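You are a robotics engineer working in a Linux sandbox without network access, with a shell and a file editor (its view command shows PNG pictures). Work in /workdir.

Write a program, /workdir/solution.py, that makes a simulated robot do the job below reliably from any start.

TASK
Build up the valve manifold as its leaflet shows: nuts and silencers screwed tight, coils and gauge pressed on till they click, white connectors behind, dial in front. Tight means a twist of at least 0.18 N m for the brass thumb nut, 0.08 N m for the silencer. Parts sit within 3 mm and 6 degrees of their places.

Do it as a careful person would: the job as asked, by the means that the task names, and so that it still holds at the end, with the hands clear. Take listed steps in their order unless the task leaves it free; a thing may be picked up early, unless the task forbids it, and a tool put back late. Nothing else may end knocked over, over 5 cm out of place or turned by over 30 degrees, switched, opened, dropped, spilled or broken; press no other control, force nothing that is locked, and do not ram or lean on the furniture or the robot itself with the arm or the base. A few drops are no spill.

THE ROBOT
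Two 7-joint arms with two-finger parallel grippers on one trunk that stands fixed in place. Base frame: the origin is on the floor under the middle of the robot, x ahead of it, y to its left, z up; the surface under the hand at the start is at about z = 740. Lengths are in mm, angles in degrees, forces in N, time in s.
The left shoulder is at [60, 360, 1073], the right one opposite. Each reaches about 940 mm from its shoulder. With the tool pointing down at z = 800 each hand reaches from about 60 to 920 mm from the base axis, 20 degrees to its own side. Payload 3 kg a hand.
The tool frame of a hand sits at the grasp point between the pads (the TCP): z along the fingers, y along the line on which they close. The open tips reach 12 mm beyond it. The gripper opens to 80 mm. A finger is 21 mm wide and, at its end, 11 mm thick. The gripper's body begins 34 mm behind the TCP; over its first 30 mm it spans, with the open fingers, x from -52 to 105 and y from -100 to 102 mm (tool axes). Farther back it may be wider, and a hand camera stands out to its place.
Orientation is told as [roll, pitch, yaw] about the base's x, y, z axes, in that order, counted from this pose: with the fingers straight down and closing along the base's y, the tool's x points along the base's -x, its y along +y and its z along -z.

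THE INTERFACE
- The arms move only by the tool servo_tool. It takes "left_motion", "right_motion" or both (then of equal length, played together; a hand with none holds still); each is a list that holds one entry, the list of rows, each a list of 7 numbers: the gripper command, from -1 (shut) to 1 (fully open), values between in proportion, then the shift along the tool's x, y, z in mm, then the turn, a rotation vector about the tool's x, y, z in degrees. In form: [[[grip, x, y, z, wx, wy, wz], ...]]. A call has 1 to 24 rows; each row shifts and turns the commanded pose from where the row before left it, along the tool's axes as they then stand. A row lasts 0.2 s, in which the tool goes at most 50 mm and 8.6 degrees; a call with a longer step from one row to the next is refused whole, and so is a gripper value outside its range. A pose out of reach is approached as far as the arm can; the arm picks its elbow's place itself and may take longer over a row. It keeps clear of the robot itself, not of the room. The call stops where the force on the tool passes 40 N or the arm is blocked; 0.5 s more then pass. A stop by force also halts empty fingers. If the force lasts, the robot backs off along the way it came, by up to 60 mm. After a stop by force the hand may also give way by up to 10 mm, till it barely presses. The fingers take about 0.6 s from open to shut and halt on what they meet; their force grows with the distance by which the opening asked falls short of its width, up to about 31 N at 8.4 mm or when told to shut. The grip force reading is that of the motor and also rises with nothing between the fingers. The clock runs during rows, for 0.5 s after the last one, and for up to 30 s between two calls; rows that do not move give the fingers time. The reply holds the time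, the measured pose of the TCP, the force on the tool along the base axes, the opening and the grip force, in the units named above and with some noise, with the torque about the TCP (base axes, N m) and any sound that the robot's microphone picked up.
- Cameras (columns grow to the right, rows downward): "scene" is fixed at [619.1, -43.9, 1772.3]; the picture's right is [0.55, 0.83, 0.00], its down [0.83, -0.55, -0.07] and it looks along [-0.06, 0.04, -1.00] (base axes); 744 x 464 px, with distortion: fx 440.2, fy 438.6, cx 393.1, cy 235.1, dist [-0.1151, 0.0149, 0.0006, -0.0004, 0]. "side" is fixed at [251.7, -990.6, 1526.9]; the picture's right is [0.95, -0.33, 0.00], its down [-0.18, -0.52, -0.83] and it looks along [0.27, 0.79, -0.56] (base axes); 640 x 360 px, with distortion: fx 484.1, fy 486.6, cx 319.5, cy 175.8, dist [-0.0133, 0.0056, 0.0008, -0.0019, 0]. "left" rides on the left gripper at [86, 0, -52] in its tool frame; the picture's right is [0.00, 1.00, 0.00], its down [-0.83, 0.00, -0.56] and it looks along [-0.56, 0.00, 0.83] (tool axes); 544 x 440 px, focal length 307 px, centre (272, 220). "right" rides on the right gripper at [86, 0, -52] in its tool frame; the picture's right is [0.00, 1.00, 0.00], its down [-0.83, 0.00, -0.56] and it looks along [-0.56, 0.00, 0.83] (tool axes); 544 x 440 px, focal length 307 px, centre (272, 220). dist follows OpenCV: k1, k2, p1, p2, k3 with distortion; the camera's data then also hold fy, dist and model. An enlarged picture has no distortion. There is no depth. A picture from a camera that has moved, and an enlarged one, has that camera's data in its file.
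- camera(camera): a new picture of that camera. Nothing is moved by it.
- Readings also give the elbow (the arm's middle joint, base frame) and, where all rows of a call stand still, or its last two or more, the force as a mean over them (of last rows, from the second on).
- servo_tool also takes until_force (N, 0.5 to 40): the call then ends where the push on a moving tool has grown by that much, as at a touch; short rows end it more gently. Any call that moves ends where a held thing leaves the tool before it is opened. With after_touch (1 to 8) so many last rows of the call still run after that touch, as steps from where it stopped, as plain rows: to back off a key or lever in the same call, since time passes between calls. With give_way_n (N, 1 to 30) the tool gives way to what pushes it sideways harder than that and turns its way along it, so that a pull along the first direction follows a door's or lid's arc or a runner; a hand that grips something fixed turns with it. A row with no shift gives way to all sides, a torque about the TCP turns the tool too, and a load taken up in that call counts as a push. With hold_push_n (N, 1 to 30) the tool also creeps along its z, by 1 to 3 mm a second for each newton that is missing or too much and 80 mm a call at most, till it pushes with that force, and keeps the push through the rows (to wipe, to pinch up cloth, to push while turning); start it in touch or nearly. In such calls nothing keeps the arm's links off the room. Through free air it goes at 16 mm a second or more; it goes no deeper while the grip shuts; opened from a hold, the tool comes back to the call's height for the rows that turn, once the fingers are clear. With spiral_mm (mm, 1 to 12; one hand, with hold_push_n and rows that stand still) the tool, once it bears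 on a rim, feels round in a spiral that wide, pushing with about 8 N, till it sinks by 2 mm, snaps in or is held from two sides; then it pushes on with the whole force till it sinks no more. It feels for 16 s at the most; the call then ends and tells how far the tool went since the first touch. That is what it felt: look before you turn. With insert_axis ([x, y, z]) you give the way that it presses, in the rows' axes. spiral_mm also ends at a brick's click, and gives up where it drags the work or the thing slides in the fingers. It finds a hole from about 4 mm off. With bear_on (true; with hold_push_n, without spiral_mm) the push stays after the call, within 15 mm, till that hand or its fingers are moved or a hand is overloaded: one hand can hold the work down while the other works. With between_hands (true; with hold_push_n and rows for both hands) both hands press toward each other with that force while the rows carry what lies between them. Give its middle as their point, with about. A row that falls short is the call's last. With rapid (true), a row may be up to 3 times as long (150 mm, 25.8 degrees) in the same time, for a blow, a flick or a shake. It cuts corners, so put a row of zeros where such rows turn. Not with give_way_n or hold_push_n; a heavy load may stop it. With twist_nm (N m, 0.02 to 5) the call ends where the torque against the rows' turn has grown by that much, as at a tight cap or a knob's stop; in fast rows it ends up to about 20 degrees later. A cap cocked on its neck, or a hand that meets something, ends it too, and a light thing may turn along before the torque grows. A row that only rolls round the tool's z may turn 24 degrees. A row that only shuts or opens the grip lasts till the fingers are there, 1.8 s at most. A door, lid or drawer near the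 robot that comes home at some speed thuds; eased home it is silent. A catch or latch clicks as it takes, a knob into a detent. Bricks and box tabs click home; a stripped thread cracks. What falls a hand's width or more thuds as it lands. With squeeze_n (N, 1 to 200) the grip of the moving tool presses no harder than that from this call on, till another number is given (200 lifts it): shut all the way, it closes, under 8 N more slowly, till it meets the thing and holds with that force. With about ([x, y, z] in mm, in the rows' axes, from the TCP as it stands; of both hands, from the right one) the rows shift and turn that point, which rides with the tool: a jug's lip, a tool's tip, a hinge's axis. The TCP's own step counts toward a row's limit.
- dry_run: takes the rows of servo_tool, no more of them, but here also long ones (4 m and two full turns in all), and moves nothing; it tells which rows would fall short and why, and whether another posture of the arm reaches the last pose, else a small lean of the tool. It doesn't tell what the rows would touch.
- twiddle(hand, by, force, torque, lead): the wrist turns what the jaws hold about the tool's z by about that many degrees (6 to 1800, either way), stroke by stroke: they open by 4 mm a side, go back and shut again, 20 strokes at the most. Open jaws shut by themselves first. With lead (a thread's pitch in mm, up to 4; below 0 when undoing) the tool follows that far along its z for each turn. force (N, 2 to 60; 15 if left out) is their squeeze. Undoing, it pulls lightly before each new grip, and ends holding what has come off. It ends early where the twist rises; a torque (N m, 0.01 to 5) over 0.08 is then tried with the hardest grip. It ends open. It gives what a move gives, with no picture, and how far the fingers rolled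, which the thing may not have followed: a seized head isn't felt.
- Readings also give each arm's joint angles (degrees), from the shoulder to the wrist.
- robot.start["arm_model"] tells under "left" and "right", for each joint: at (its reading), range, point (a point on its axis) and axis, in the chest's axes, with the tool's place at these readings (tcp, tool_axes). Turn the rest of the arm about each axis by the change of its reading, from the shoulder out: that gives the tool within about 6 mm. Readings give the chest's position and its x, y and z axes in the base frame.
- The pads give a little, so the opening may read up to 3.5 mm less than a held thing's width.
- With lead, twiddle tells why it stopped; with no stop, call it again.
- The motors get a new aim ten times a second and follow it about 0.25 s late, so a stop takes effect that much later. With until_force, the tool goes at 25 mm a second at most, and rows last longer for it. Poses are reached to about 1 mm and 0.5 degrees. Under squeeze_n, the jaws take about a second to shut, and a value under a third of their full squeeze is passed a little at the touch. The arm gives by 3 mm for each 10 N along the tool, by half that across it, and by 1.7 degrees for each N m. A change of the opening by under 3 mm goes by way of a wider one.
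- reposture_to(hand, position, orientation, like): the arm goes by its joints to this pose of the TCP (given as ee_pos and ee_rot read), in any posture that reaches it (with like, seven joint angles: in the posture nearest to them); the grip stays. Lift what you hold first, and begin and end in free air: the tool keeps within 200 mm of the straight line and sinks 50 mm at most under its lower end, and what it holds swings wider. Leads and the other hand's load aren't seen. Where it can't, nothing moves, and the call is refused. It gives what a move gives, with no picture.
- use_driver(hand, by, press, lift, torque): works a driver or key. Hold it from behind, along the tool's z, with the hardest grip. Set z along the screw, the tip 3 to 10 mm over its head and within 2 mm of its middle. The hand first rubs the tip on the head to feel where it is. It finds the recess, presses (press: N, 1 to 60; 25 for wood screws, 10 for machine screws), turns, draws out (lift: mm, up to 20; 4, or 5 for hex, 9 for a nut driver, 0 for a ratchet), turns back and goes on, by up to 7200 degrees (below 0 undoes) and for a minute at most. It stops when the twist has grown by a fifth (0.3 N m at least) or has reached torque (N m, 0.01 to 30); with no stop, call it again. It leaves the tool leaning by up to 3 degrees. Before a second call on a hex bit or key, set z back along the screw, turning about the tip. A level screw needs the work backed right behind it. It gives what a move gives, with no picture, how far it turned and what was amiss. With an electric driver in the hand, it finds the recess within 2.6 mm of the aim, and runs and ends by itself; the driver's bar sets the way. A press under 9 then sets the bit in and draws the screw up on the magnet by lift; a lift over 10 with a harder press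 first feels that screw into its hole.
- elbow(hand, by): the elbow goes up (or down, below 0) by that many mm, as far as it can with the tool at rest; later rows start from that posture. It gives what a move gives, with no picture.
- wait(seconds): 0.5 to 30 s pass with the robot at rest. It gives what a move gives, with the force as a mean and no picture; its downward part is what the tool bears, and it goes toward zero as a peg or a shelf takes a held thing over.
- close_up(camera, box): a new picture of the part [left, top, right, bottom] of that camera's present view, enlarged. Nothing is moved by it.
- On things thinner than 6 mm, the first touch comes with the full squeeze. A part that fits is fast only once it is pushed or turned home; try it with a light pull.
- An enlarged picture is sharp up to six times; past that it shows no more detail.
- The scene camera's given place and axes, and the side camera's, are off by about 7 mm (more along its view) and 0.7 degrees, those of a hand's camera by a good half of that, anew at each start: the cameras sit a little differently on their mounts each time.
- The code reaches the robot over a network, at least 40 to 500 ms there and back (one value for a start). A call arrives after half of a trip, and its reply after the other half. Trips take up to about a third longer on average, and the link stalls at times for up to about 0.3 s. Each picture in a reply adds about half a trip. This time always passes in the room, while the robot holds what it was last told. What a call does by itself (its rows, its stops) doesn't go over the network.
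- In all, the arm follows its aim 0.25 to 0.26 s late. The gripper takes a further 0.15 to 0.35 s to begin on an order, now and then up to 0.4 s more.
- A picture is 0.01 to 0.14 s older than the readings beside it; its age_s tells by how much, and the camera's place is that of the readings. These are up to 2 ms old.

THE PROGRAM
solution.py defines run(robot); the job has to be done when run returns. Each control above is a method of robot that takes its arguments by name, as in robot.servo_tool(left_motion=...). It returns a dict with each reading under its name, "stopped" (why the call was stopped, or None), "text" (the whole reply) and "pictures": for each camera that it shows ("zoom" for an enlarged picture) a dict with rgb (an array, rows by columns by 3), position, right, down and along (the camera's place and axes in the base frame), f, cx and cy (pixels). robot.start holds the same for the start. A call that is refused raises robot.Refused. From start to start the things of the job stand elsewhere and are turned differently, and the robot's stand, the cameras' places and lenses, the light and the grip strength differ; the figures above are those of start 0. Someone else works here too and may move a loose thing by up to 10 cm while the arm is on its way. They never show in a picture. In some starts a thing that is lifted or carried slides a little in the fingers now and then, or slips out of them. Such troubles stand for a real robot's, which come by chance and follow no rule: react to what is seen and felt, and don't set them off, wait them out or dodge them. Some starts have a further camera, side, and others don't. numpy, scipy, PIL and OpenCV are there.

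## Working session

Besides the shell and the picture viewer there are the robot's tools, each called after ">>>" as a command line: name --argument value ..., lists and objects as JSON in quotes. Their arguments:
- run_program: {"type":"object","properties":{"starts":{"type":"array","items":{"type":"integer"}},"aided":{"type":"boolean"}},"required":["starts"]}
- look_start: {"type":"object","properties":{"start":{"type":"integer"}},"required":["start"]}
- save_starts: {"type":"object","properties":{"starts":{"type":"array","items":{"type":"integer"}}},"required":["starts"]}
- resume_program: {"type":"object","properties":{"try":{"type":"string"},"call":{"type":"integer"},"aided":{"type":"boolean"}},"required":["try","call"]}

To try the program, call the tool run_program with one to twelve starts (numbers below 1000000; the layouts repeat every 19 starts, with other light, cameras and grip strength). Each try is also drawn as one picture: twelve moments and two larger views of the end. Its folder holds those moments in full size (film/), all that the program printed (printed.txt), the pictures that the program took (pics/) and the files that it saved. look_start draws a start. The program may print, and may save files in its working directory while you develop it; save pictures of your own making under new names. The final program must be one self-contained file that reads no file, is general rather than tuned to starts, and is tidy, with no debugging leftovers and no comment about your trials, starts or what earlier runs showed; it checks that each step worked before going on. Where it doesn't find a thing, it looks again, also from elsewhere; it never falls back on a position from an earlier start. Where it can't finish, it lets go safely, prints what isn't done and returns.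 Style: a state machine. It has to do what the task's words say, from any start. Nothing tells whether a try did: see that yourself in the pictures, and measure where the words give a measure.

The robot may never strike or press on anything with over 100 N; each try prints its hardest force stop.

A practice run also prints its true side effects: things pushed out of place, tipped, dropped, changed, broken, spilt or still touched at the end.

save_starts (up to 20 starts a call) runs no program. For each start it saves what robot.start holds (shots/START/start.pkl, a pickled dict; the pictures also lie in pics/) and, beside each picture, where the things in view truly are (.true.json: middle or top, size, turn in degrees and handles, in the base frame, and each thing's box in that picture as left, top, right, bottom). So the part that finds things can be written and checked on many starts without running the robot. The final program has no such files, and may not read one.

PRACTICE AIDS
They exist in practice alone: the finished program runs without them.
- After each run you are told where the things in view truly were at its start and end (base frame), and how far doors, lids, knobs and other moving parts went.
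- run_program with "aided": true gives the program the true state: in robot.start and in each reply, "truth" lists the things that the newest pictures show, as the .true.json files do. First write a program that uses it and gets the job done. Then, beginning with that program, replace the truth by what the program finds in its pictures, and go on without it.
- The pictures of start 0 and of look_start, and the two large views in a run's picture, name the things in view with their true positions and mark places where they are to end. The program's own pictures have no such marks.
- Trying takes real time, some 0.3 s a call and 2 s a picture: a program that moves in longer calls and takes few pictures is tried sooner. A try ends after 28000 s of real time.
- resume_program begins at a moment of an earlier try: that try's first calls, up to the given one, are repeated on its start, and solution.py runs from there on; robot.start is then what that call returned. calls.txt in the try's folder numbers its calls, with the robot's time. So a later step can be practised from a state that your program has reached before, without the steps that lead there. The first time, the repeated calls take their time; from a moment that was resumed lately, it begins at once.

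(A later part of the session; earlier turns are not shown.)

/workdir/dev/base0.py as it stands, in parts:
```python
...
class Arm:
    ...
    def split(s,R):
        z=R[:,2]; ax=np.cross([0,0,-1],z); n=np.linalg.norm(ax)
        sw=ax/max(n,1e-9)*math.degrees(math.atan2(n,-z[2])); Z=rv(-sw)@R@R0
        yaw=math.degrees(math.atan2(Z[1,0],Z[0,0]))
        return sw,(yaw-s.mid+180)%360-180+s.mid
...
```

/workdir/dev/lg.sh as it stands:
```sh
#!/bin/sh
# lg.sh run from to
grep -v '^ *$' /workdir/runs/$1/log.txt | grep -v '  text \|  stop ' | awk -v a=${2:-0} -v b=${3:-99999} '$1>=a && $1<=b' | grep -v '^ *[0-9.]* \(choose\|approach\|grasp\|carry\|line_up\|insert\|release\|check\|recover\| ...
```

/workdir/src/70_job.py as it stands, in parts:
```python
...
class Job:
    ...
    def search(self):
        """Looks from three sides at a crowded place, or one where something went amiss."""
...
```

>>> run_program --starts '[0,3,4,8,9,10,12,13,15,17,18]' --aided true

```text
start 0: the program ran to its end; ended at 2190 s after 1418 calls; force stops 0; side effects: none; picture: runs/025_start0/film.png
truly, at the start (base frame, mm): valve gasket middle [546.0, 146.0, 744.0], turned -58.0 degrees; valve gasket middle [698.0, 265.0, 741.0], turned 84.0 degrees; valve gasket middle [566.0, 214.0, 741.0], turned 75.0 degrees; valve gasket middle [704.0, 112.0, 749.0], turned 69.0 degrees; blue valve middle [799.0, -282.0, 761.0], turned -97.0 degrees; yellow valve middle [797.0, -227.0, 761.0], turned -69.0 degrees; red valve middle [765.0, -159.0, 761.0], turned -88.0 degrees; blanking block middle [557.0, -259.0, 752.0], turned -101.0 degrees; clamp bar middle [680.0, 23.0, 744.0], turned 75.0 degrees; solenoid coil middle [675.0, -149.0, 752.0], turned -84.0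 degrees; solenoid coil middle [706.0, -211.0, 752.0], turned -71.0 degrees; solenoid coil middle [726.0, -256.0, 752.0], turned -103.0 degrees; brass thumb nut middle [640.0, 200.0, 747.0], turned -79.0 degrees; silencer middle [780.0, -45.0, 773.0], turned 0.0 degrees; brass thumb nut middle [647.0, -240.0, 747.0], turned 33.0 degrees; silencer middle [780.0, -97.0, 773.0], turned 0.0 degrees
truly, at the end (base frame, mm): valve gasket middle [610.0, -51.0, 773.0], turned 90.0 degrees; valve gasket middle [611.0, -15.0, 773.0], turned -90.0 degrees; valve gasket middle [610.0, 21.0, 773.0], turned 90.0 degrees; valve gasket middle [610.0, 56.0, 773.0], turned 90.0 degrees; blue valve middle [611.0, 56.0, 796.0], turned -90.0 degrees; yellow valve middle [610.0, 21.0, 796.0], turned -90.0 degrees; red valve middle [610.0, -52.0, 796.0], turned -90.0 degrees; blanking block middle [610.0, -15.0, 786.0], turned -90.0 degrees; clamp bar middle [595.0, 2.0, 802.0], turned -90.0 degrees; solenoid coil middle [675.0, -149.0, 752.0], turned -84.0 degrees; solenoid coil middle [706.0, -211.0, 752.0], turned -71.0 degrees; solenoid coil middle [726.0, -256.0, 752.0], turned -103.0 degrees; brass thumb nut middle [594.0, 88.0, 814.0], turned -28.0 degrees; silencer middle [780.0, -45.0, 773.0], turned 0.0 degrees; brass thumb nut middle [594.0, -84.0, 813.0], turned 178.0 degrees; silencer middle [780.0, -97.0, 773.0], turned 0.0 degrees
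1119 stroke: the nut does not come home
1370 stroke: the nut does not come home
1654 stroke: the nut does not come home
1933 stroke: the nut does not come home
2135 stroke: the nut does not come home
not done: the nut at [-16.  86.  34.] on the manifold
not done: the nut at [-16. -86.  34.] on the manifold
not done: the coil at [14. 54. 26.] on the manifold
not done: the coil at [14. 18. 26.] on the manifold
not done: the coil at [ 14. -54.  26.] on the manifold
not done: the gauge at [  8. 127.   0.] on the manifold
not done: the silencer at [  12. -124.    0.] on the manifold
not done: the silencer at [  12. -170.    0.] on the manifold

start 3: the program ran to its end; ended at 3723 s after 2292 calls; force stops 0; side effects: none; picture: runs/025_start3/film.png
truly, at the start (base frame, mm): valve gasket middle [721.0, 205.0, 748.0], turned 20.0 degrees; valve gasket middle [711.0, 49.0, 741.0], turned -38.0 degrees; valve gasket middle [543.0, -124.0, 741.0], turned 7.0 degrees; valve gasket middle [666.0, 80.0, 744.0], turned -151.0 degrees; blue valve middle [782.0, -268.0, 761.0], turned -61.0 degrees; yellow valve middle [785.0, -208.0, 761.0], turned -103.0 degrees; red valve middle [785.0, -156.0, 761.0], turned -90.0 degrees; blanking block middle [707.0, -32.0, 752.0], turned 20.0 degrees; clamp bar middle [709.0, 209.0, 744.0], turned 89.0 degrees; solenoid coil middle [671.0, -122.0, 752.0], turned 89.0 degrees; solenoid coil middle [714.0, -169.0, 752.0], turned -120.0 degrees; solenoid coil middle [691.0, -263.0, 752.0], turned -104.0 degrees; brass thumb nut middle [554.0, 82.0, 747.0], turned -23.0 degrees; silencer middle [780.0, -45.0, 773.0], turned 0.0 degrees; brass thumb nut middle [611.0, -264.0, 747.0], turned 28.0 degrees; silencer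 middle [780.0, -97.0, 773.0], turned 0.0 degrees
truly, at the end (base frame, mm): valve gasket middle [609.0, 20.0, 773.0], turned -90.0 degrees; valve gasket middle [610.0, 56.0, 773.0], turned -90.0 degrees; valve gasket middle [610.0, -15.0, 773.0], turned 90.0 degrees; valve gasket middle [611.0, -51.0, 773.0], turned 90.0 degrees; blue valve middle [611.0, 56.0, 796.0], turned -90.0 degrees; yellow valve middle [609.0, 21.0, 796.0], turned -90.0 degrees; red valve middle [609.0, -51.0, 796.0], turned -90.0 degrees; blanking block middle [610.0, -15.0, 786.0], turned 90.0 degrees; clamp bar middle [594.0, 3.0, 802.0], turned 90.0 degrees; solenoid coil middle [671.0, -122.0, 752.0], turned 89.0 degrees; solenoid coil middle [714.0, -169.0, 752.0], turned -120.0 degrees; solenoid coil middle [691.0, -263.0, 752.0], turned -104.0 degrees; brass thumb nut middle [594.0, -84.0, 813.0], turned 17.0 degrees; silencer middle [780.0, -45.0, 773.0], turned 0.0 degrees; brass thumb nut middle [594.0, 88.0, 814.0], turned 92.0 degrees; silencer middle [780.0, -97.0, 773.0], turned 0.0 degrees
1046 line_up: the red valve can't be lined up
1869 stroke: the nut does not come home
2419 stroke: the nut does not come home
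2716 stroke: the nut does not come home
3043 stroke: the nut does not come home
3361 stroke: the nut does not come home
3665 stroke: the nut does not come home
not done: the nut at [-16.  86.  34.] on the manifold
not done: the nut at [-16. -86.  34.] on the manifold
not done: the coil at [14. 54. 26.] on the manifold
not done: the coil at [14. 18. 26.] on the manifold
not done: the coil at [ 14. -54.  26.] on the manifold
not done: the gauge at [  8. 127.   0.] on the manifold
not done: the silencer at [  12. -124.    0.] on the manifold
not done: the silencer at [  12. -170.    0.] on the manifold

start 4: the program ran to its end; ended at 3203 s after 1703 calls; force stops 0; side effects: none; picture: runs/025_start4/film.png
truly, at the start (base frame, mm): valve gasket middle [727.0, 92.0, 748.0], turned 104.0 degrees; valve gasket middle [746.0, 164.0, 743.0], turned 179.0 degrees; valve gasket middle [685.0, 267.0, 741.0], turned -134.0 degrees; valve gasket middle [759.0, 74.0, 750.0], turned -60.0 degrees; blue valve middle [769.0, -259.0, 761.0], turned -52.0 degrees; yellow valve middle [758.0, -207.0, 761.0], turned -89.0 degrees; red valve middle [699.0, -67.0, 761.0], turned -82.0 degrees; blanking block middle [561.0, -104.0, 752.0], turned 177.0 degrees; clamp bar middle [702.0, 105.0, 744.0], turned -92.0 degrees; solenoid coil middle [687.0, -120.0, 752.0], turned -140.0 degrees; solenoid coil middle [665.0, -170.0, 752.0], turned -92.0 degrees; solenoid coil middle [708.0, -270.0, 752.0], turned -93.0 degrees; brass thumb nut middle [552.0, 146.0, 747.0], turned 76.0 degrees; silencer middle [781.0, -53.0, 773.0], turned -2.0 degrees; brass thumb nut middle [630.0, -260.0, 747.0], turned -10.0 degrees; silencer middle [780.0, -105.0, 773.0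], turned -2.0 degrees
truly, at the end (base frame, mm): valve gasket middle [610.0, -15.0, 773.0], turned -90.0 degrees; valve gasket middle [610.0, 57.0, 773.0], turned 90.0 degrees; valve gasket middle [609.0, 21.0, 773.0], turned -90.0 degrees; valve gasket middle [610.0, -51.0, 773.0], turned -90.0 degrees; blue valve middle [610.0, 56.0, 796.0], turned -90.0 degrees; yellow valve middle [610.0, 20.0, 796.0], turned -90.0 degrees; red valve middle [610.0, -51.0, 796.0], turned -90.0 degrees; blanking block middle [610.0, -16.0, 786.0], turned 89.0 degrees; clamp bar middle [594.0, 1.0, 802.0], turned -89.0 degrees; solenoid coil middle [687.0, -120.0, 752.0], turned -140.0 degrees; solenoid coil middle [665.0, -170.0, 752.0], turned -92.0 degrees; solenoid coil middle [708.0, -270.0, 752.0], turned -93.0 degrees; brass thumb nut middle [594.0, 88.0, 814.0], turned 94.0 degrees; silencer middle [782.0, -53.0, 773.0], turned -2.0 degrees; brass thumb nut middle [594.0, -84.0, 813.0], turned -102.0 degrees; silencer middle [780.0, -105.0, 773.0], turned -2.0 degrees
1596 stroke: the nut does not come home
1953 stroke: the nut does not come home
2376 stroke: the nut does not come home
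2750 stroke: the nut does not come home
3130 stroke: the nut does not come home
not done: the nut at [-16.  86.  34.] on the manifold
not done: the nut at [-16. -86.  34.] on the manifold
not done: the coil at [14. 54. 26.] on the manifold
not done: the coil at [14. 18. 26.] on the manifold
not done: the coil at [ 14. -54.  26.] on the manifold
not done: the gauge at [  8. 127.   0.] on the manifold
not done: the silencer at [  12. -124.    0.] on the manifold
not done: the silencer at [  12. -170.    0.] on the manifold

start 8: the program ran to its end; ended at 2098 s after 1153 calls; force stops 0; side effects: none; picture: runs/025_start8/film.png
truly, at the start (base frame, mm): valve gasket middle [808.0, 227.0, 751.0], turned -29.0 degrees; valve gasket middle [698.0, 243.0, 741.0], turned 28.0 degrees; valve gasket middle [584.0, 288.0, 741.0], turned 175.0 degrees; valve gasket middle [696.0, 133.0, 749.0], turned -92.0 degrees; blue valve middle [768.0, -274.0, 761.0], turned 140.0 degrees; yellow valve middle [775.0, -209.0, 761.0], turned -90.0 degrees; red valve middle [771.0, -141.0, 761.0], turned -96.0 degrees; blanking block middle [691.0, -83.0, 752.0], turned 38.0 degrees; clamp bar middle [678.0, 58.0, 744.0], turned -97.0 degrees; solenoid coil middle [681.0, -152.0, 752.0], turned -84.0 degrees; solenoid coil middle [690.0, -199.0, 752.0], turned -68.0 degrees; solenoid coil middle [667.0, -263.0, 752.0], turned -101.0 degrees; brass thumb nut middle [570.0, 205.0, 747.0], turned 13.0 degrees; silencer middle [784.0, -39.0, 773.0], turned 1.0 degrees; brass thumb nut middle [571.0, -252.0, 747.0], turned -31.0 degrees; silencer middle [785.0, -91.0, 773.0], turned 1.0 degrees
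truly, at the end (base frame, mm): valve gasket middle [610.0, -51.0, 773.0], turned 90.0 degrees; valve gasket middle [611.0, 21.0, 773.0], turned 90.0 degrees; valve gasket middle [610.0, -15.0, 773.0], turned -90.0 degrees; valve gasket middle [609.0, 57.0, 773.0], turned -90.0 degrees; blue valve middle [610.0, 55.0, 796.0], turned -90.0 degrees; yellow valve middle [610.0, 20.0, 796.0], turned -90.0 degrees; red valve middle [610.0, -51.0, 796.0], turned -90.0 degrees; blanking block middle [610.0, -15.0, 786.0], turned 90.0 degrees; clamp bar middle [594.0, 3.0, 802.0], turned -90.0 degrees; solenoid coil middle [681.0, -152.0, 752.0], turned -84.0 degrees; solenoid coil middle [690.0, -199.0, 752.0], turned -68.0 degrees; solenoid coil middle [667.0, -263.0, 752.0], turned -101.0 degrees; brass thumb nut middle [594.0, 88.0, 814.0], turned 25.0 degrees; silencer middle [784.0, -39.0, 773.0], turned 1.0 degrees; brass thumb nut middle [594.0, -84.0, 813.0], turned -66.0 degrees; silencer middle [785.0, -91.0, 773.0], turned 1.0 degrees
904 grasp: the fingers missed the nut
1325 stroke: the nut does not come home
1589 stroke: the nut does not come home
1797 stroke: the nut does not come home
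2035 stroke: the nut does not come home
not done: the nut at [-16.  86.  34.] on the manifold
not done: the nut at [-16. -86.  34.] on the manifold
not done: the coil at [14. 54. 26.] on the manifold
not done: the coil at [14. 18. 26.] on the manifold
not done: the coil at [ 14. -54.  26.] on the manifold
not done: the gauge at [  8. 127.   0.] on the manifold
not done: the silencer at [  12. -124.    0.] on the manifold
not done: the silencer at [  12. -170.    0.] on the manifold

start 9: the program ran to its end; ended at 2212 s after 1161 calls; force stops 1, the hardest at 40 N; side effects: none; picture: runs/025_start9/film.png
truly, at the start (base frame, mm): valve gasket middle [582.0, 134.0, 741.0], turned -89.0 degrees; valve gasket middle [714.0, 21.0, 749.0], turned -53.0 degrees; valve gasket middle [549.0, -123.0, 741.0], turned -34.0 degrees; valve gasket middle [725.0, -145.0, 741.0], turned 15.0 degrees; blue valve middle [788.0, -379.0, 761.0], turned -94.0 degrees; yellow valve middle [763.0, -318.0, 761.0], turned -105.0 degrees; red valve middle [795.0, -218.0, 761.0], turned -101.0 degrees; blanking block middle [673.0, 148.0, 752.0], turned 10.0 degrees; clamp bar middle [693.0, -52.0, 744.0], turned -97.0 degrees; solenoid coil middle [693.0, -219.0, 752.0], turned -103.0 degrees; solenoid coil middle [697.0, -298.0, 752.0], turned -101.0 degrees; solenoid coil middle [780.0, -266.0, 752.0], turned -68.0 degrees; brass thumb nut middle [719.0, 85.0, 747.0], turned -13.0 degrees; silencer middle [793.0, -115.0, 773.0], turned 0.0 degrees; brass thumb nut middle [642.0, -329.0, 747.0], turned 135.0 degrees; silencer middle [793.0, -167.0, 773.0], turned 0.0 degrees
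truly, at the end (base frame, mm): valve gasket middle [610.0, -80.0, 773.0], turned -91.0 degrees; valve gasket middle [611.0, -116.0, 773.0], turned -91.0 degrees; valve gasket middle [610.0, -151.0, 773.0], turned -90.0 degrees; valve gasket middle [610.0, -43.0, 773.0], turned 90.0 degrees; blue valve middle [611.0, -44.0, 796.0], turned -90.0 degrees; yellow valve middle [610.0, -79.0, 796.0], turned -90.0 degrees; red valve middle [610.0, -151.0, 796.0], turned -90.0 degrees; blanking block middle [609.0, -115.0, 786.0], turned -90.0 degrees; clamp bar middle [594.0, -99.0, 802.0], turned -89.0 degrees; solenoid coil middle [693.0, -219.0, 752.0], turned -103.0 degrees; solenoid coil middle [697.0, -298.0, 752.0], turned -101.0 degrees; solenoid coil middle [780.0, -266.0, 752.0], turned -68.0 degrees; brass thumb nut middle [594.0, -12.0, 814.0], turned 7.0 degrees; silencer middle [793.0, -115.0, 773.0], turned 0.0 degrees; brass thumb nut middle [594.0, -184.0, 813.0], turned 7.0 degrees; silencer middle [793.0, -167.0, 773.0], turned 0.0 degrees
183 grasp: the fingers missed the gasket
557 grasp: the fingers missed the gasket
1680 stroke: the nut does not come home
2073 stroke: the nut does not come home
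2110 survey: the left hand did not get to [673. -30. 990.]
2123 survey: the left hand did not get to [722.  -8. 990.]
2128 survey: the left hand did not get to [639. -36. 990.]
2132 survey: the left hand did not get to [601. -62. 990.]
2147 survey: the left hand did not get to [716. -64. 990.]
2161 survey: the left hand did not get to [729. -29. 990.]
2176 survey: the left hand did not get to [731. -43. 990.]
2188 survey: the left hand did not get to [572. -38. 990.]
2199 survey: the left hand did not get to [724.  13. 990.]
2203 survey: the left hand did not get to [641. -32. 990.]
not done: the nut at [-16.  86.  34.] on the manifold
not done: the nut at [-16. -86.  34.] on the manifold
not done: the coil at [14. 54. 26.] on the manifold
not done: the coil at [14. 18. 26.] on the manifold
not done: the coil at [ 14. -54.  26.] on the manifold
not done: the gauge at [  8. 127.   0.] on the manifold
not done: the silencer at [  12. -124.    0.] on the manifold
not done: the silencer at [  12. -170.    0.] on the manifold

start 10: the program ran to its end; ended at 1194 s after 376 calls; force stops 0; side effects: none; picture: runs/025_start10/film.png
truly, at the start (base frame, mm): valve gasket middle [682.0, 236.0, 749.0], turned 91.0 degrees; valve gasket middle [684.0, 301.0, 749.0], turned -39.0 degrees; valve gasket middle [790.0, 204.0, 750.0], turned 59.0 degrees; valve gasket middle [714.0, 69.0, 741.0], turned -17.0 degrees; blue valve middle [793.0, -220.0, 761.0], turned -90.0 degrees; yellow valve middle [766.0, -146.0, 761.0], turned -89.0 degrees; red valve middle [795.0, -106.0, 761.0], turned -91.0 degrees; blanking block middle [565.0, 287.0, 752.0], turned 156.0 degrees; clamp bar middle [677.0, 238.0, 744.0], turned 93.0 degrees; solenoid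 coil middle [684.0, -95.0, 752.0], turned -69.0 degrees; solenoid coil middle [695.0, -143.0, 752.0], turned -82.0 degrees; solenoid coil middle [708.0, -197.0, 752.0], turned 135.0 degrees; brass thumb nut middle [617.0, 269.0, 747.0], turned -2.0 degrees; silencer middle [788.0, 8.0, 773.0], turned 3.0 degrees; brass thumb nut middle [646.0, -219.0, 747.0], turned 18.0 degrees; silencer middle [791.0, -44.0, 773.0], turned 3.0 degrees
truly, at the end (base frame, mm): valve gasket middle [610.0, 106.0, 773.0], turned 90.0 degrees; valve gasket middle [610.0, 35.0, 773.0], turned 90.0 degrees; valve gasket middle [610.0, -3.0, 773.0], turned -90.0 degrees; valve gasket middle [610.0, 71.0, 773.0], turned -90.0 degrees; blue valve middle [610.0, 106.0, 796.0], turned -90.0 degrees; yellow valve middle [609.0, 70.0, 796.0], turned -90.0 degrees; red valve middle [795.0, -106.0, 761.0], turned -91.0 degrees; blanking block middle [610.0, 35.0, 786.0], turned 90.0 degrees; clamp bar middle [677.0, 238.0, 744.0], turned 93.0 degrees; solenoid coil middle [684.0, -95.0, 752.0], turned -69.0 degrees; solenoid coil middle [695.0, -143.0, 752.0], turned -82.0 degrees; solenoid coil middle [708.0, -197.0, 752.0], turned 135.0 degrees; brass thumb nut middle [617.0, 269.0, 747.0], turned -2.0 degrees; silencer middle [788.0, 8.0, 773.0], turned 3.0 degrees; brass thumb nut middle [646.0, -219.0, 747.0], turned 18.0 degrees; silencer middle [791.0, -44.0, 773.0], turned 3.0 degrees
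227 grasp: the fingers missed the gasket
336 grasp: the fingers met something on their way down
not done: the red valve at [  0. -54.   2.] on the manifold
not done: the bar at [-16.   0.  26.] on the manifold
not done: the nut at [-16.  86.  34.] on the manifold
not done: the nut at [-16. -86.  34.] on the manifold
not done: the coil at [14. 54. 26.] on the manifold
not done: the coil at [14. 18. 26.] on the manifold
not done: the coil at [ 14. -54.  26.] on the manifold
not done: the gauge at [  8. 127.   0.] on the manifold
not done: the silencer at [  12. -124.    0.] on the manifold
not done: the silencer at [  12. -170.    0.] on the manifold

start 12: the program ran to its end; ended at 1007 s after 264 calls; force stops 0; side effects: none; picture: runs/025_start12/film.png
truly, at the start (base frame, mm): valve gasket middle [741.0, 67.0, 753.0], turned -156.0 degrees; valve gasket middle [657.0, 107.0, 747.0], turned 109.0 degrees; valve gasket middle [542.0, -54.0, 741.0], turned 38.0 degrees; valve gasket middle [799.0, 10.0, 745.0], turned -7.0 degrees; blue valve middle [754.0, -364.0, 761.0], turned -66.0 degrees; yellow valve middle [795.0, -303.0, 761.0], turned -110.0 degrees; red valve middle [759.0, -257.0, 761.0], turned -86.0 degrees; blanking block middle [556.0, -143.0, 752.0], turned 1.0 degrees; clamp bar middle [679.0, 75.0, 744.0], turned -83.0 degrees; solenoid coil middle [671.0, -228.0, 752.0], turned -97.0 degrees; solenoid coil middle [670.0, -274.0, 752.0], turned -65.0 degrees; solenoid coil middle [673.0, -337.0, 752.0], turned 131.0 degrees; brass thumb nut middle [625.0, 155.0, 747.0], turned -23.0 degrees; silencer middle [763.0, -145.0, 773.0], turned 0.0 degrees; brass thumb nut middle [577.0, -331.0, 747.0], turned 110.0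 degrees; silencer middle [763.0, -197.0, 773.0], turned 0.0 degrees
truly, at the end (base frame, mm): valve gasket middle [610.0, -80.0, 773.0], turned -90.0 degrees; valve gasket middle [611.0, -44.0, 773.0], turned 90.0 degrees; valve gasket middle [609.0, -116.0, 773.0], turned -90.0 degrees; valve gasket middle [799.0, 10.0, 744.0], turned -7.0 degrees; blue valve middle [754.0, -364.0, 761.0], turned -66.0 degrees; yellow valve middle [795.0, -303.0, 761.0], turned -110.0 degrees; red valve middle [759.0, -257.0, 761.0], turned -86.0 degrees; blanking block middle [556.0, -143.0, 752.0], turned 1.0 degrees; clamp bar middle [679.0, 75.0, 744.0], turned -83.0 degrees; solenoid coil middle [671.0, -228.0, 752.0], turned -97.0 degrees; solenoid coil middle [670.0, -274.0, 752.0], turned -65.0 degrees; solenoid coil middle [673.0, -337.0, 752.0], turned 131.0 degrees; brass thumb nut middle [625.0, 155.0, 747.0], turned -23.0 degrees; silencer middle [763.0, -145.0, 773.0], turned 0.0 degrees; brass thumb nut middle [577.0, -331.0, 747.0], turned 110.0 degrees; silencer middle [763.0, -197.0, 773.0], turned 0.0 degrees
not done: the gasket at [  0. -54.   0.] on the manifold
not done: the blue valve at [ 0. 54.  2.] on the manifold
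not done: the yellow valve at [ 0. 18.  2.] on the manifold
not done: the block at [  0. -18.   2.] on the manifold
not done: the red valve at [  0. -54.   2.] on the manifold
not done: the bar at [-16.   0.  26.] on the manifold
not done: the nut at [-16.  86.  34.] on the manifold
not done: the nut at [-16. -86.  34.] on the manifold
not done: the coil at [14. 54. 26.] on the manifold
not done: the coil at [14. 18. 26.] on the manifold
not done: the coil at [ 14. -54.  26.] on the manifold
not done: the gauge at [  8. 127.   0.] on the manifold
not done: the silencer at [  12. -124.    0.] on the manifold
not done: the silencer at [  12. -170.    0.] on the manifold

start 13: the program ran to its end; ended at 3146 s after 1793 calls; force stops 0; side effects: none; picture: runs/025_start13/film.png
truly, at the start (base frame, mm): valve gasket middle [559.0, 136.0, 741.0], turned -68.0 degrees; valve gasket middle [686.0, 102.0, 741.0], turned -115.0 degrees; valve gasket middle [799.0, 27.0, 753.0], turned 63.0 degrees; valve gasket middle [720.0, -16.0, 741.0], turned 23.0 degrees; blue valve middle [769.0, -309.0, 761.0], turned -95.0 degrees; yellow valve middle [767.0, -266.0, 761.0], turned -82.0 degrees; red valve middle [798.0, -222.0, 761.0], turned -92.0 degrees; blanking block middle [852.0, -358.0, 752.0], turned 62.0 degrees; clamp bar middle [546.0, 18.0, 744.0], turned 90.0 degrees; solenoid coil middle [676.0, -109.0, 752.0], turned -118.0 degrees; solenoid coil middle [645.0, -306.0, 752.0], turned -82.0 degrees; solenoid coil middle [668.0, -259.0, 752.0], turned -83.0 degrees; brass thumb nut middle [584.0, 202.0, 747.0], turned -150.0 degrees; silencer middle [791.0, -92.0, 773.0], turned 1.0 degrees; brass thumb nut middle [585.0, -299.0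, 747.0], turned -101.0 degrees; silencer middle [791.0, -144.0, 773.0], turned 1.0 degrees
truly, at the end (base frame, mm): valve gasket middle [611.0, -30.0, 773.0], turned -91.0 degrees; valve gasket middle [610.0, 7.0, 773.0], turned -90.0 degrees; valve gasket middle [610.0, -101.0, 773.0], turned -90.0 degrees; valve gasket middle [611.0, -65.0, 773.0], turned 90.0 degrees; blue valve middle [609.0, 6.0, 796.0], turned -90.0 degrees; yellow valve middle [610.0, -30.0, 796.0], turned -91.0 degrees; red valve middle [610.0, -101.0, 796.0], turned -90.0 degrees; blanking block middle [609.0, -65.0, 786.0], turned 90.0 degrees; clamp bar middle [595.0, -48.0, 802.0], turned 90.0 degrees; solenoid coil middle [676.0, -109.0, 752.0], turned -118.0 degrees; solenoid coil middle [645.0, -306.0, 752.0], turned -82.0 degrees; solenoid coil middle [668.0, -259.0, 752.0], turned -83.0 degrees; brass thumb nut middle [594.0, 38.0, 814.0], turned 131.0 degrees; silencer middle [791.0, -92.0, 773.0], turned 1.0 degrees; brass thumb nut middle [594.0, -134.0, 813.0], turned 161.0 degrees; silencer middle [792.0, -144.0, 773.0], turned 1.0 degrees
774 grasp: the fingers met something on their way down
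1446 stroke: the nut does not come home
1852 stroke: the nut does not come home
2274 stroke: the nut does not come home
2664 stroke: the nut does not come home
3077 stroke: the nut does not come home
not done: the nut at [-16.  86.  34.] on the manifold
not done: the nut at [-16. -86.  34.] on the manifold
not done: the coil at [14. 54. 26.] on the manifold
not done: the coil at [14. 18. 26.] on the manifold
not done: the coil at [ 14. -54.  26.] on the manifold
not done: the gauge at [  8. 127.   0.] on the manifold
not done: the silencer at [  12. -124.    0.] on the manifold
not done: the silencer at [  12. -170.    0.] on the manifold

start 15: the program ran to its end; ended at 1000 s after 457 calls; force stops 0; side effects: none; picture: runs/025_start15/film.png
truly, at the start (base frame, mm): valve gasket middle [797.0, 106.0, 749.0], turned 5.0 degrees; valve gasket middle [613.0, 79.0, 741.0], turned 89.0 degrees; valve gasket middle [772.0, 159.0, 741.0], turned 48.0 degrees; valve gasket middle [677.0, 178.0, 741.0], turned -26.0 degrees; blue valve middle [842.0, -364.0, 761.0], turned -97.0 degrees; yellow valve middle [826.0, -312.0, 761.0], turned -105.0 degrees; red valve middle [731.0, -143.0, 761.0], turned -96.0 degrees; blanking block middle [591.0, -52.0, 752.0], turned 40.0 degrees; clamp bar middle [747.0, -7.0, 744.0], turned -84.0 degrees; solenoid coil middle [744.0, -231.0, 752.0], turned 140.0 degrees; solenoid coil middle [688.0, -334.0, 752.0], turned -72.0 degrees; solenoid coil middle [688.0, -388.0, 752.0], turned -87.0 degrees; brass thumb nut middle [611.0, 146.0, 747.0], turned -7.0 degrees; silencer middle [829.0, -143.0, 773.0], turned 1.0 degrees; brass thumb nut middle [621.0, -367.0, 747.0], turned 130.0 degrees; silencer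 middle [830.0, -195.0, 773.0], turned 1.0 degrees
truly, at the end (base frame, mm): valve gasket middle [798.0, 105.0, 749.0], turned 5.0 degrees; valve gasket middle [613.0, 79.0, 741.0], turned 89.0 degrees; valve gasket middle [774.0, 164.0, 741.0], turned 48.0 degrees; valve gasket middle [646.0, 132.0, 741.0], turned -23.0 degrees; blue valve middle [842.0, -364.0, 761.0], turned -97.0 degrees; yellow valve middle [826.0, -312.0, 761.0], turned -105.0 degrees; red valve middle [731.0, -143.0, 761.0], turned -96.0 degrees; blanking block middle [591.0, -52.0, 752.0], turned 40.0 degrees; clamp bar middle [747.0, -7.0, 744.0], turned -84.0 degrees; solenoid coil middle [744.0, -231.0, 752.0], turned 140.0 degrees; solenoid coil middle [688.0, -334.0, 752.0], turned -72.0 degrees; solenoid coil middle [688.0, -388.0, 752.0], turned -87.0 degrees; brass thumb nut middle [611.0, 146.0, 747.0], turned -7.0 degrees; silencer middle [830.0, -143.0, 773.0], turned 0.0 degrees; brass thumb nut middle [621.0, -367.0, 747.0], turned 130.0 degrees; silencer middle [830.0, -195.0, 773.0], turned 0.0 degrees
30 calibrate: the pictures of the manifold disagree
284 line_up: the gasket can't be lined up
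351 grasp: the fingers missed the gasket
487 line_up: the gasket can't be lined up
653 line_up: the gasket can't be lined up
814 line_up: the gasket can't be lined up
953 line_up: the gasket has turned too far in the fingers
not done: the gasket at [ 0. 54.  0.] on the manifold
not done: the gasket at [ 0. 18.  0.] on the manifold
not done: the gasket at [  0. -18.   0.] on the manifold
not done: the gasket at [  0. -54.   0.] on the manifold
not done: the blue valve at [ 0. 54.  2.] on the manifold
not done: the yellow valve at [ 0. 18.  2.] on the manifold
not done: the block at [  0. -18.   2.] on the manifold
not done: the red valve at [  0. -54.   2.] on the manifold
not done: the bar at [-16.   0.  26.] on the manifold
not done: the nut at [-16.  86.  34.] on the manifold
not done: the nut at [-16. -86.  34.] on the manifold
not done: the coil at [14. 54. 26.] on the manifold
not done: the coil at [14. 18. 26.] on the manifold
not done: the coil at [ 14. -54.  26.] on the manifold
not done: the gauge at [  8. 127.   0.] on the manifold
not done: the silencer at [  12. -124.    0.] on the manifold
not done: the silencer at [  12. -170.    0.] on the manifold

start 17: the program ran to its end; ended at 3275 s after 1686 calls; force stops 1, the hardest at 40 N; side effects: none; picture: runs/025_start17/film.png
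truly, at the start (base frame, mm): valve gasket middle [680.0, -49.0, 741.0], turned 97.0 degrees; valve gasket middle [688.0, 93.0, 741.0], turned -21.0 degrees; valve gasket middle [629.0, 152.0, 741.0], turned -136.0 degrees; valve gasket middle [769.0, 150.0, 753.0], turned 119.0 degrees; blue valve middle [765.0, -380.0, 761.0], turned -93.0 degrees; yellow valve middle [789.0, -333.0, 761.0], turned -75.0 degrees; red valve middle [777.0, -223.0, 761.0], turned -104.0 degrees; blanking block middle [558.0, 139.0, 752.0], turned 90.0 degrees; clamp bar middle [683.0, 70.0, 746.0], turned -75.0 degrees; solenoid coil middle [687.0, -174.0, 752.0], turned -73.0 degrees; solenoid coil middle [663.0, -286.0, 752.0], turned 9.0 degrees; solenoid coil middle [667.0, -351.0, 752.0], turned -164.0 degrees; brass thumb nut middle [614.0, 90.0, 747.0], turned 13.0 degrees; silencer middle [788.0, -117.0, 773.0], turned 1.0 degrees; brass thumb nut middle [574.0, -330.0, 747.0], turned 112.0 degrees; silencer middle [789.0, -169.0, 773.0], turned 1.0 degrees
truly, at the end (base frame, mm): valve gasket middle [610.0, -79.0, 773.0], turned 90.0 degrees; valve gasket middle [610.0, -115.0, 773.0], turned -90.0 degrees; valve gasket middle [611.0, -151.0, 773.0], turned -90.0 degrees; valve gasket middle [611.0, -44.0, 773.0], turned 90.0 degrees; blue valve middle [610.0, -44.0, 796.0], turned -90.0 degrees; yellow valve middle [609.0, -79.0, 796.0], turned -90.0 degrees; red valve middle [609.0, -151.0, 796.0], turned -90.0 degrees; blanking block middle [609.0, -115.0, 786.0], turned 90.0 degrees; clamp bar middle [595.0, -98.0, 802.0], turned -90.0 degrees; solenoid coil middle [687.0, -174.0, 752.0], turned -73.0 degrees; solenoid coil middle [663.0, -286.0, 752.0], turned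 9.0 degrees; solenoid coil middle [667.0, -351.0, 752.0], turned -164.0 degrees; brass thumb nut middle [594.0, -184.0, 813.0], turned -177.0 degrees; silencer middle [788.0, -117.0, 773.0], turned 1.0 degrees; brass thumb nut middle [594.0, -12.0, 814.0], turned 107.0 degrees; silencer middle [789.0, -169.0, 773.0], turned 1.0 degrees
196 grasp: the fingers missed the gasket
928 grasp: the fingers did not get round the bar
1597 stroke: the nut does not come home
1946 stroke: the nut does not come home
2386 stroke: the nut does not come home
2760 stroke: the nut does not come home
3201 stroke: the nut does not come home
not done: the nut at [-16.  86.  34.] on the manifold
not done: the nut at [-16. -86.  34.] on the manifold
not done: the coil at [14. 54. 26.] on the manifold
not done: the coil at [14. 18. 26.] on the manifold
not done: the coil at [ 14. -54.  26.] on the manifold
not done: the gauge at [  8. 127.   0.] on the manifold
not done: the silencer at [  12. -124.    0.] on the manifold
not done: the silencer at [  12. -170.    0.] on the manifold

start 18: the program ran to its end; ended at 898 s after 228 calls; force stops 0; side effects: none; picture: runs/025_start18/film.png
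truly, at the start (base frame, mm): valve gasket middle [743.0, 272.0, 741.0], turned -52.0 degrees; valve gasket middle [812.0, 100.0, 753.0], turned -177.0 degrees; valve gasket middle [708.0, 132.0, 748.0], turned 75.0 degrees; valve gasket middle [602.0, 281.0, 741.0], turned 161.0 degrees; blue valve middle [795.0, -245.0, 761.0], turned -93.0 degrees; yellow valve middle [761.0, -191.0, 761.0], turned -91.0 degrees; red valve middle [785.0, -143.0, 761.0], turned -100.0 degrees; blanking block middle [554.0, 129.0, 752.0], turned 176.0 degrees; clamp bar middle [696.0, 128.0, 744.0], turned -89.0 degrees; solenoid coil middle [662.0, -115.0, 752.0], turned 23.0 degrees; solenoid coil middle [711.0, -89.0, 752.0], turned -99.0 degrees; solenoid coil middle [689.0, -173.0, 752.0], turned -114.0 degrees; brass thumb nut middle [639.0, 217.0, 747.0], turned 4.0 degrees; silencer middle [787.0, -32.0, 773.0], turned -1.0 degrees; brass thumb nut middle [630.0, -240.0, 747.0], turned 2.0 degrees; silencer middle [786.0, -84.0, 773.0], turned -1.0 degrees
truly, at the end (base frame, mm): valve gasket middle [609.0, -16.0, 773.0], turned 89.0 degrees; valve gasket middle [812.0, 100.0, 753.0], turned -177.0 degrees; valve gasket middle [611.0, 57.0, 773.0], turned 90.0 degrees; valve gasket middle [610.0, 20.0, 773.0], turned 91.0 degrees; blue valve middle [795.0, -245.0, 761.0], turned -93.0 degrees; yellow valve middle [761.0, -191.0, 761.0], turned -91.0 degrees; red valve middle [785.0, -143.0, 761.0], turned -100.0 degrees; blanking block middle [554.0, 129.0, 752.0], turned 176.0 degrees; clamp bar middle [696.0, 128.0, 744.0], turned -89.0 degrees; solenoid coil middle [662.0, -115.0, 752.0], turned 23.0 degrees; solenoid coil middle [711.0, -89.0, 752.0], turned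 -99.0 degrees; solenoid coil middle [689.0, -173.0, 752.0], turned -114.0 degrees; brass thumb nut middle [639.0, 217.0, 747.0], turned 4.0 degrees; silencer middle [787.0, -32.0, 773.0], turned -1.0 degrees; brass thumb nut middle [630.0, -240.0, 747.0], turned 2.0 degrees; silencer middle [786.0, -84.0, 773.0], turned -1.0 degrees
235 grasp: the fingers met something on their way down
not done: the gasket at [  0. -54.   0.] on the manifold
not done: the blue valve at [ 0. 54.  2.] on the manifold
not done: the yellow valve at [ 0. 18.  2.] on the manifold
not done: the block at [  0. -18.   2.] on the manifold
not done: the red valve at [  0. -54.   2.] on the manifold
not done: the bar at [-16.   0.  26.] on the manifold
not done: the nut at [-16.  86.  34.] on the manifold
not done: the nut at [-16. -86.  34.] on the manifold
not done: the coil at [14. 54. 26.] on the manifold
not done: the coil at [14. 18. 26.] on the manifold
not done: the coil at [ 14. -54.  26.] on the manifold
not done: the gauge at [  8. 127.   0.] on the manifold
not done: the silencer at [  12. -124.    0.] on the manifold
not done: the silencer at [  12. -170.    0.] on the manifold
```

```bash
cd /workdir; grep -h 'END real' runs/025_*/log.txt | tr '\n' ' '; dev/lg.sh 025_start0 700 1130 | grep -v 'grip 0\|also' | cut -c1-150
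```

```text
2189.8 END real 3006 1193.9 END real 2668 1006.6 END real 2373 3145.6 END real 4308  999.6 END real 1431 3274.8 END real 4325  897.9 END real 2230 3722.8 END real 5413 3203.2 END real 4197 2098.3 END real 2841 2211.9 END real 3188  703.6 SUBJ nut [ 30.21 198.01 -32.46] r[ 0. 0. -6.1] d [-0.59 0.11 0.43] 87.8 a 0.57 v [69, 70]
 703.6 9 nut left cost 0.1 w 25.4 35.4 G [-0. 0. 18.] r[180. 0. 0.] lean 0 0 out cpu 1.6
 715.6 feel 3 False miss [-0.12 -0.26 -0.42] F [-0.2 -0.3 0.1] w 35.9
 728.0 held d [-0.03 -0.05 -0.09] r [0.2 0.2 0. ] a 0.63 v 71
 732.4 feel 4 True miss [-0.41 -0.53 7.65] F [ 0.2 0.4 -0.2] w 24.6
 732.4 at [-0.02 0.72 6.15] r[ 0.2 -0.2 -0. ] 
 744.8 SUBJ nut [-16.15 85.82 39.83] r[ -0.3 2.2 -138.7] d [-0.04 -0.38 -0.18] 86.3 a 0.61 v [72, 73]
 744.8 10 nut right cost 0.1 w 25.4 35.4 G [-0. 0. 18.] r[180. 0. 0.] lean 0 0 out cpu 0.5
 760.0 SUBJ nut [ 36.28 -241.35 -32.42] r[-0. 0. 68.8] d [-0.86 1.91 0.06] 89.0 a 0.6 v [74, 75]
 760.0 10 nut right cost 0.1 w 25.4 35.4 G [-0. 0. 18.] r[180. 0. 0.] lean 0 0 out cpu 1.5
 771.0 feel 3 False miss [ 0.53 -0.2 -0.15] F [ 0.4 0.2 -0.2] w 35.8
 783.8 held d [ 0.01 -0.13 -0.34] r [-0. -0.1 0. ] a 0.7 v 76
 788.2 feel 4 True miss [ 0.5 -0.31 7.44] F [ 0.8 0.2 -0.1] w 24.1
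 788.2 at [-0.36 0.4 5.94] r[-0.1 -0.1 0.1] 
 800.7 SUBJ nut [-16.46 -85.64 40.19] r[ 0.8 1.3 16.3] d [-0.27 0.28 0.19] 178.7 a 0.66 v [77, 78]
 800.7 start_screwing
 817.1 span right [212. -68.]
 824.5 roll 280.0 False yaw -67.6 T -0.02 [-3. 1.9 0.4]
 834.8 roll 280.0 False yaw -67.9 T 0.03 [-2. 1.7 0.2]
 845.3 roll 280.0 False yaw -67.9 T -0.01 [-2. 1.5 1.1]
 856.4 roll 280.0 False yaw -67.9 T -0.03 [-2.9 1.9 -0.7]
 866.8 roll 280.0 False yaw -68.0 T 0.03 [-2. 2. 0.1]
 877.5 roll 280.0 False yaw -68.0 T 0.02 [-2.8 0.4 -0.2]
 887.4 roll 189.9 False yaw 22.2 T 0.0 [-1.5 -2. -0.2]
 887.4 end_pass
 899.6 SUBJ nut [-15.67 -85.94 34.09] r[-0. 0. 86.9] d [0.33 0.06 0.09] 86.9 a 0.59 v [79, 80]
 899.6 start_screwing
 913.7 span left [ 68. -212.]
 915.6 roll 0.0 False yaw 68.1 T -0.01 [ 0.7 -0.9 -0.6]
 921.0 roll 280.0 False yaw -212.3 T -0.01 [-4.7 3.1 0.7]
 933.6 roll 280.0 False yaw -212.5 T 0.05 [-1.5 -2.8 -0.1]
 944.2 roll 280.0 False yaw -212.3 T -0.01 [-3.9 -2.3 -0.1]
 956.7 roll 280.0 False yaw -212.7 T -0.01 [-3.9 -0.2 -0.1]
 969.5 roll 280.0 False yaw -212.5 T -0.08 [ 0.5 0.3 -2.4]
 981.5 roll 280.0 False yaw -212.2 T -0.04 [ 0.6 -0.9 0.3]
 993.8 roll 280.0 False yaw -212.2 T -0.01 [ 1. -0.1 -2.6]
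1007.8 roll 280.0 True yaw -204.1 T 0.01 [-1.1 -0.6 0.1]
1007.8 slacken
1016.0 roll 100.0 False yaw -32.4 T -0.01 [-1.1 0. 0.2]
1019.3 end_pass
1031.6 SUBJ nut [-16.09 85.77 34. ] r[ -0. 0. -90.4] d [-0.09 -0.23 0. ] 90.4 a 0.61 v [81, 82]
1031.6 start_screwing
1051.9 span right [212. -68.]
1060.2 roll 280.0 False yaw -64.8 T 0.03 [ 0.8 4.8 -0.7]
1071.4 roll 280.0 True yaw 169.7 T 0.04 [-0.6 -0.1 0.7]
1071.4 tighten
1078.5 torque 0.002
1080.9 roll 2 False yaw 210.3 T 0.07 [-1.4 1.7 -0.3]
1081.7 roll 2 False yaw 208.3 T 0.04 [-2.9 2.6 -0.4]
1082.5 roll 2 False yaw 206.4 T 0.06 [-2.4 1.2 -0.5]
1083.2 roll 2 False yaw 204.3 T 0.04 [-1.7 1.4 1.4]
1084.0 roll 2 False yaw 202.3 T 0.06 [-2.8 1.6 0.8]
1084.8 roll 2 False yaw 200.4 T 0.02 [-1.1 1.3 -0.6]
1085.5 roll 2 False yaw 198.3 T 0.05 [-2.4 1.4 -0.1]
1086.3 roll 2 False yaw 196.3 T 0.08 [-2.2 1.5 0.3]
1087.0 roll 2 False yaw 194.4 T 0.06 [-2.9 1.9 0.4]
1087.8 roll 2 False yaw 192.3 T 0.05 [-2.9 1.5 0.9]
1088.6 roll 2 False yaw 190.3 T 0.09 [-2.2 1.2 -0.3]
1089.3 roll 2 False yaw 188.3 T 0.06 [ 0. 0.4 -0.2]
1090.1 roll 2 False yaw 186.4 T 0.04 [-2.3 1.7 0. ]
1090.9 roll 2 False yaw 184.4 T 0.08 [-2. 0.2 0.9]
1091.7 roll 2 False yaw 182.3 T 0.06 [-2.2 0.6 -0.9]
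1097.0 roll 193.2 True yaw 190.3 T 0.08 [-0.2 1.7 0.7]
1097.0 tighten
1105.8 torque 0.017
1108.1 roll 2 False yaw 210.8 T 0.1 [ 0.7 -0.3 0.9]
1108.9 roll 2 False yaw 208.6 T 0.16 [-0.5 0.5 0.1]
1109.7 roll 2 False yaw 206.5 T 0.06 [ 0.1 -0.5 -0.4]
1110.4 roll 2 False yaw 204.4 T 0.1 [ 0.1 -0.3 2.1]
1111.2 roll 2 False yaw 202.4 T 0.07 [-0.7 -0.3 2.2]
1112.0 roll 2 False yaw 200.5 T 0.06 [0. 0. 3.1]
1112.7 roll 2 False yaw 198.6 T 0.13 [1.1 0.5 0.4]
1113.5 roll 2 False yaw 196.7 T 0.04 [ 0.4 0.5 -0.7]
1114.2 roll 2 False yaw 194.7 T 0.13 [-0.1 -0.3 0.9]
1115.0 roll 2 False yaw 192.6 T 0.09 [-0.6 0.7 0.2]
1115.8 roll 2 False yaw 190.8 T 0.08 [-0.5 0.7 0.4]
1116.5 roll 2 False yaw 188.7 T 0.1 [-0.4 0.5 -0.5]
1117.3 roll 2 False yaw 186.8 T 0.11 [ 0.7 -0.8 0.3]
1118.1 roll 2 False yaw 184.7 T 0.09 [ 2.5 -1.3 0.5]
1118.8 roll 2 False yaw 182.6 T 0.1 [ 2.5 -2. -1.1]
1118.8 TROUBLE stroke the nut does not come home
1124.7 search
```

```bash
cd /workdir; cat > dev/scr.py <<'E'
import sys,re
# compact screwing log
for run in sys.argv[1:]:
    out=[];small=[]
    def flush():
        global small
        if small: out.append('{'+' '.join(small if len(small)<7 else small[:2]+['..',small[len(small)//2],'..']+small[-3:])+'}'); small=[]
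    for l in open(f'/workdir/runs/{run}/log.txt'):
        m=re.search(r'roll ([\d.]+) (\w+) yaw ([-\d.]+) T ([-\d.]+)',l)
        if m:
            a,st,y,T=float(m[1]),m[2]=='True',float(m[3]),m[4]
            if a<2.5:
                if a>1: small.append(T)
                continue
            flush(); out.append(f'{a:.0f}' if not st else f'STOP{y0-y:.0f}({T})'); continue
        m=re.search(r'span (\w+) \[ *([-\d.]+)',l)
        if m: flush(); y0=float(m[2]); out.append('\n  '+l.split()[0]+' '+m[1]); continue
        m=re.search(r'torque ([-\d.]+)',l)
        if m: small.append('m'+m[1]); continue
        m=re.search(r'SUBJ (nut|silencer) \[(.*?)\]',l)
        if m and out: flush(); out.append('=> '+m[1]+' '+' '.join(m[2].split())); continue
        if 'TROUBLE' in l or 'slacken' in l or 'PROBE' in l: flush(); out.append(' '.join(l.split()[1:])[:300])
    flush(); print(run,' '.join(out))
E
python dev/scr.py 025_start0 025_start4 | cut -c1-420
```

```text
025_start0 
  817.1 right 280 280 280 280 280 280 190 
  913.7 left 280 280 280 280 280 280 280 STOP272(0.01) slacken 100 
  1051.9 right 280 STOP42(0.04) {m0.002 0.07 .. 0.08 .. 0.04 0.08 0.06} STOP22(0.08) {m0.017 0.1 .. 0.04 .. 0.11 0.09 0.1} TROUBLE stroke the nut does not come home 
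  1166.1 right STOP0(0.05) {m-0.0 0.12 .. m0.088 .. m0.092 0.2 m0.09} STOP29(0.06) {m-0.002 0.26 .. 0.25 .. 0.19 m0.113 0.12} STOP14(0.12) {m0.005 0.14 .. m0.13 .. m0.205 0.32 m0.122} TROUBLE stroke the nut does not come home 
  1443.4 right STOP2(0.1) {m-0.002 0.3 .. m0.122 .. m0.142 0.27 m0.125} STOP1(0.16) {m0.002 0.25 .. m0.152 .. 0.13 0.03 0.11} STOP2(0.09) {m-0.008 0.22 .. 0.27 .. 0.18 m-0.007 0.11} TROUBLE stroke the nut does not come home 
  1732.0 right STOP11(0.08) {m-0.002 0.04 .. m0.165 .. 0.09 0.16 m0.032} STOP20(0.07) {m0.01 0.16 .. m0.155 .. m0.045 0.18 m0.05} STOP20(0.1) {m-0.002 0.18 .. m0.152 .. m0.092 0.23 m0.068} TROUBLE stroke the nut does not come home 
  2002.8 right STOP19(0.12) {m-0.01 0.2 .. m0.113 .. 0.33 m0.12 0.09} STOP3(0.06) {m0.0 0.19 .. 0.17 .. m0.16 0.22 m0.053} 193 TROUBLE stroke the nut does not come home
025_start4 
  1072.5 right 280 280 280 280 280 280 181 
  1210.3 left 280 280 280 280 280 280 280 280 STOP59(0.01) slacken 100 
  1376.1 right 280 STOP116(-0.04) {m0.018 0.04 .. 0.06 .. 0.04 0.08 0.07} STOP56(0.05) {m0.008 0.17 .. 0.14 .. 0.16 0.11 0.14} STOP3(0.1) {m-0.005 0.25 .. 0.29 .. m0.125 0.21 m0.1} TROUBLE stroke the nut does not come home 
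  1654.7 right STOP57(0.1) {m-0.003 0.19 .. 0.17 .. 0.17 m0.09 0.15} STOP0(0.12) {m0.002 0.23 .. 0.18 .. -0.01 0.04 0.07} STOP2(0.05) {m0.005 0.15 .. m0.105 .. 0.01 0.04 -0.02} STOP9(0.15) {m0.002 0.07 .. 0.13 .. 0.05 0.09 -0.01} TROUBLE stroke the nut does not come home 
  2048.6 right STOP14(0.08) {m0.008 0.06 .. m0.128 .. m0.082 0.11 0.1} STOP17(0.03) {m0.0 0.05 .. 0.2 .. m0.085 0.17 m0.068} STOP50(0.08) {m-0.008 0.11 .. 0.26 .. m0.103 0.16 m0.115} STOP142(0.09) {m0.0 0.17 .. m0.122 .. 0.19 m0.115 0.15} TROUBLE stroke the nut does not come home 
  2465.8 right STOP24(0.08) {m-0.002 0.1 .. 0.25 .. m0.125 0.23 m0.12} STOP24(0.08) {m0.005 0.23 .. 0.12 .. m0.13 0.18 m0.145} STOP28(0.03) {m0.005 0.19 .. 0.02 .. m0.162 0.22 m0.158} STOP26(0.08) {m-0.008 0.2 .. 0.07 .. m0.122 0.32 m0.155} TROUBLE stroke the nut does not come home 
  2842.4 right STOP2(0.11) {m-0.002 0.27 .. 0.14 .. m0.148 0.24 m0.152} STOP29(0.0) {m-0.012 0.32 .. 0.08 .. m0.1 0.21 m0.162} STOP94(0.08) {m0.003 0.25 .. m0.12 .. 0.13 0.16 m0.112} STOP1(0.1) {m0.015 0.22 .. 0.16 .. 0.02 0.08 0.11} TROUBLE stroke the nut does not come home
```

```bash
cd /workdir; dev/lg.sh 025_start0 1166 1500 | grep -v 'grip 0\|also' | awk '/roll 2 /{printf "%s/%s ",$6,$8; next} /torque/{printf "m%s ",$3; next} {print "\n" $0}' | cut -c1-700 | grep -v '^$'; grep -c crack runs/025_*/log.txt; grep -h 'heard' runs/025_*/log.txt | sed 's/^ *[0-9.]* *//' | sort | uniq -c | sort -rn | head; ls runs/025_start0; grep -n -i 'nut\|went' runs/025_start0/printed.txt | head
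```

```text
1166.1 span right [212. -68.]
1168.0 roll 0.1 False yaw 212.4 T -0.01 [ 0.5 0.6 -0.5]
1170.6 roll 280.0 True yaw 211.6 T 0.05 [-0.5 -0.5 1.1]
1170.6 tighten
m-0.0 210.4/0.12 208.6/0.1 206.5/0.17 m0.073 204.4/0.1 202.5/0.13 200.6/0.2 m0.073 198.5/0.14 196.6/0.15 194.5/0.17 m0.088 192.4/0.17 m0.095 190.5/0.21 m0.093 188.7/0.19 m0.088 186.7/0.16 m0.098 184.6/0.2 m0.092 182.5/0.2 m0.09 
1231.3 roll 280.0 True yaw 183.1 T 0.06 [-1. -0.1 -0.7]
1231.3 tighten
m-0.002 210.9/0.26 m0.1 208.8/0.24 m0.098 206.9/0.25 m0.122 204.9/0.19 m0.122 202.9/0.28 m0.115 200.6/0.23 m0.122 198.7/0.24 m0.132 196.9/0.25 m0.113 194.9/0.28 m0.115 192.9/0.2 m0.1 190.6/0.26 m0.105 188.7/0.19 m0.1 186.7/0.2 m0.085 184.8/0.19 m0.113 182.7/0.12 
1311.4 roll 193.2 True yaw 198.3 T 0.12 [ 1.1 -1.5 -0.3]
1311.4 tighten
m0.005 210.6/0.14 208.6/0.08 206.4/0.09 204.5/0.12 202.8/0.16 200.8/0.23 m0.11 198.7/0.32 m0.098 196.8/0.27 m0.125 195.0/0.26 m0.13 193.0/0.32 m0.14 190.9/0.33 m0.178 188.9/0.34 m0.138 187.0/0.33 m0.17 185.0/0.35 m0.205 183.0/0.32 m0.122 
1369.8 TROUBLE stroke the nut does not come home
1375.7 survey
1405.3 stock 17 rack True leaflet [234. 0. -32.] r[-0. 18. -0.] cpu 18 v [86, 87, 88, 89, 90, 91, 92, 93]
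1405.3 start_screwing
1443.4 span right [212. -68.]
1447.9 roll 280.0 True yaw 209.6 T 0.1 [ 2.6 1.2 -0.5]
1447.9 tighten
m-0.002 210.8/0.3 m0.143 208.7/0.31 m0.168 206.8/0.28 m0.113 204.8/0.25 m0.165 202.8/0.25 m0.1 200.7/0.2 m0.072 198.7/0.18 m0.122 196.5/0.16 m0.015 194.4/0.17 m0.065 192.2/0.14 190.2/0.1 
runs/025_start0/log.txt:0
runs/025_start10/log.txt:0
runs/025_start12/log.txt:0
runs/025_start13/log.txt:0
runs/025_start15/log.txt:0
runs/025_start17/log.txt:0
runs/025_start18/log.txt:0
runs/025_start3/log.txt:0
runs/025_start4/log.txt:0
runs/025_start8/log.txt:0
runs/025_start9/log.txt:0
calls.txt
data.pkl
film
film.png
log.txt
pics
printed.txt
solution.py
1:1119 stroke: the nut does not come home
2:1370 stroke: the nut does not come home
3:1654 stroke: the nut does not come home
4:1933 stroke: the nut does not come home
5:2135 stroke: the nut does not come home
6:not done: the nut at [-16.  86.  34.] on the manifold
7:not done: the nut at [-16. -86.  34.] on the manifold
```

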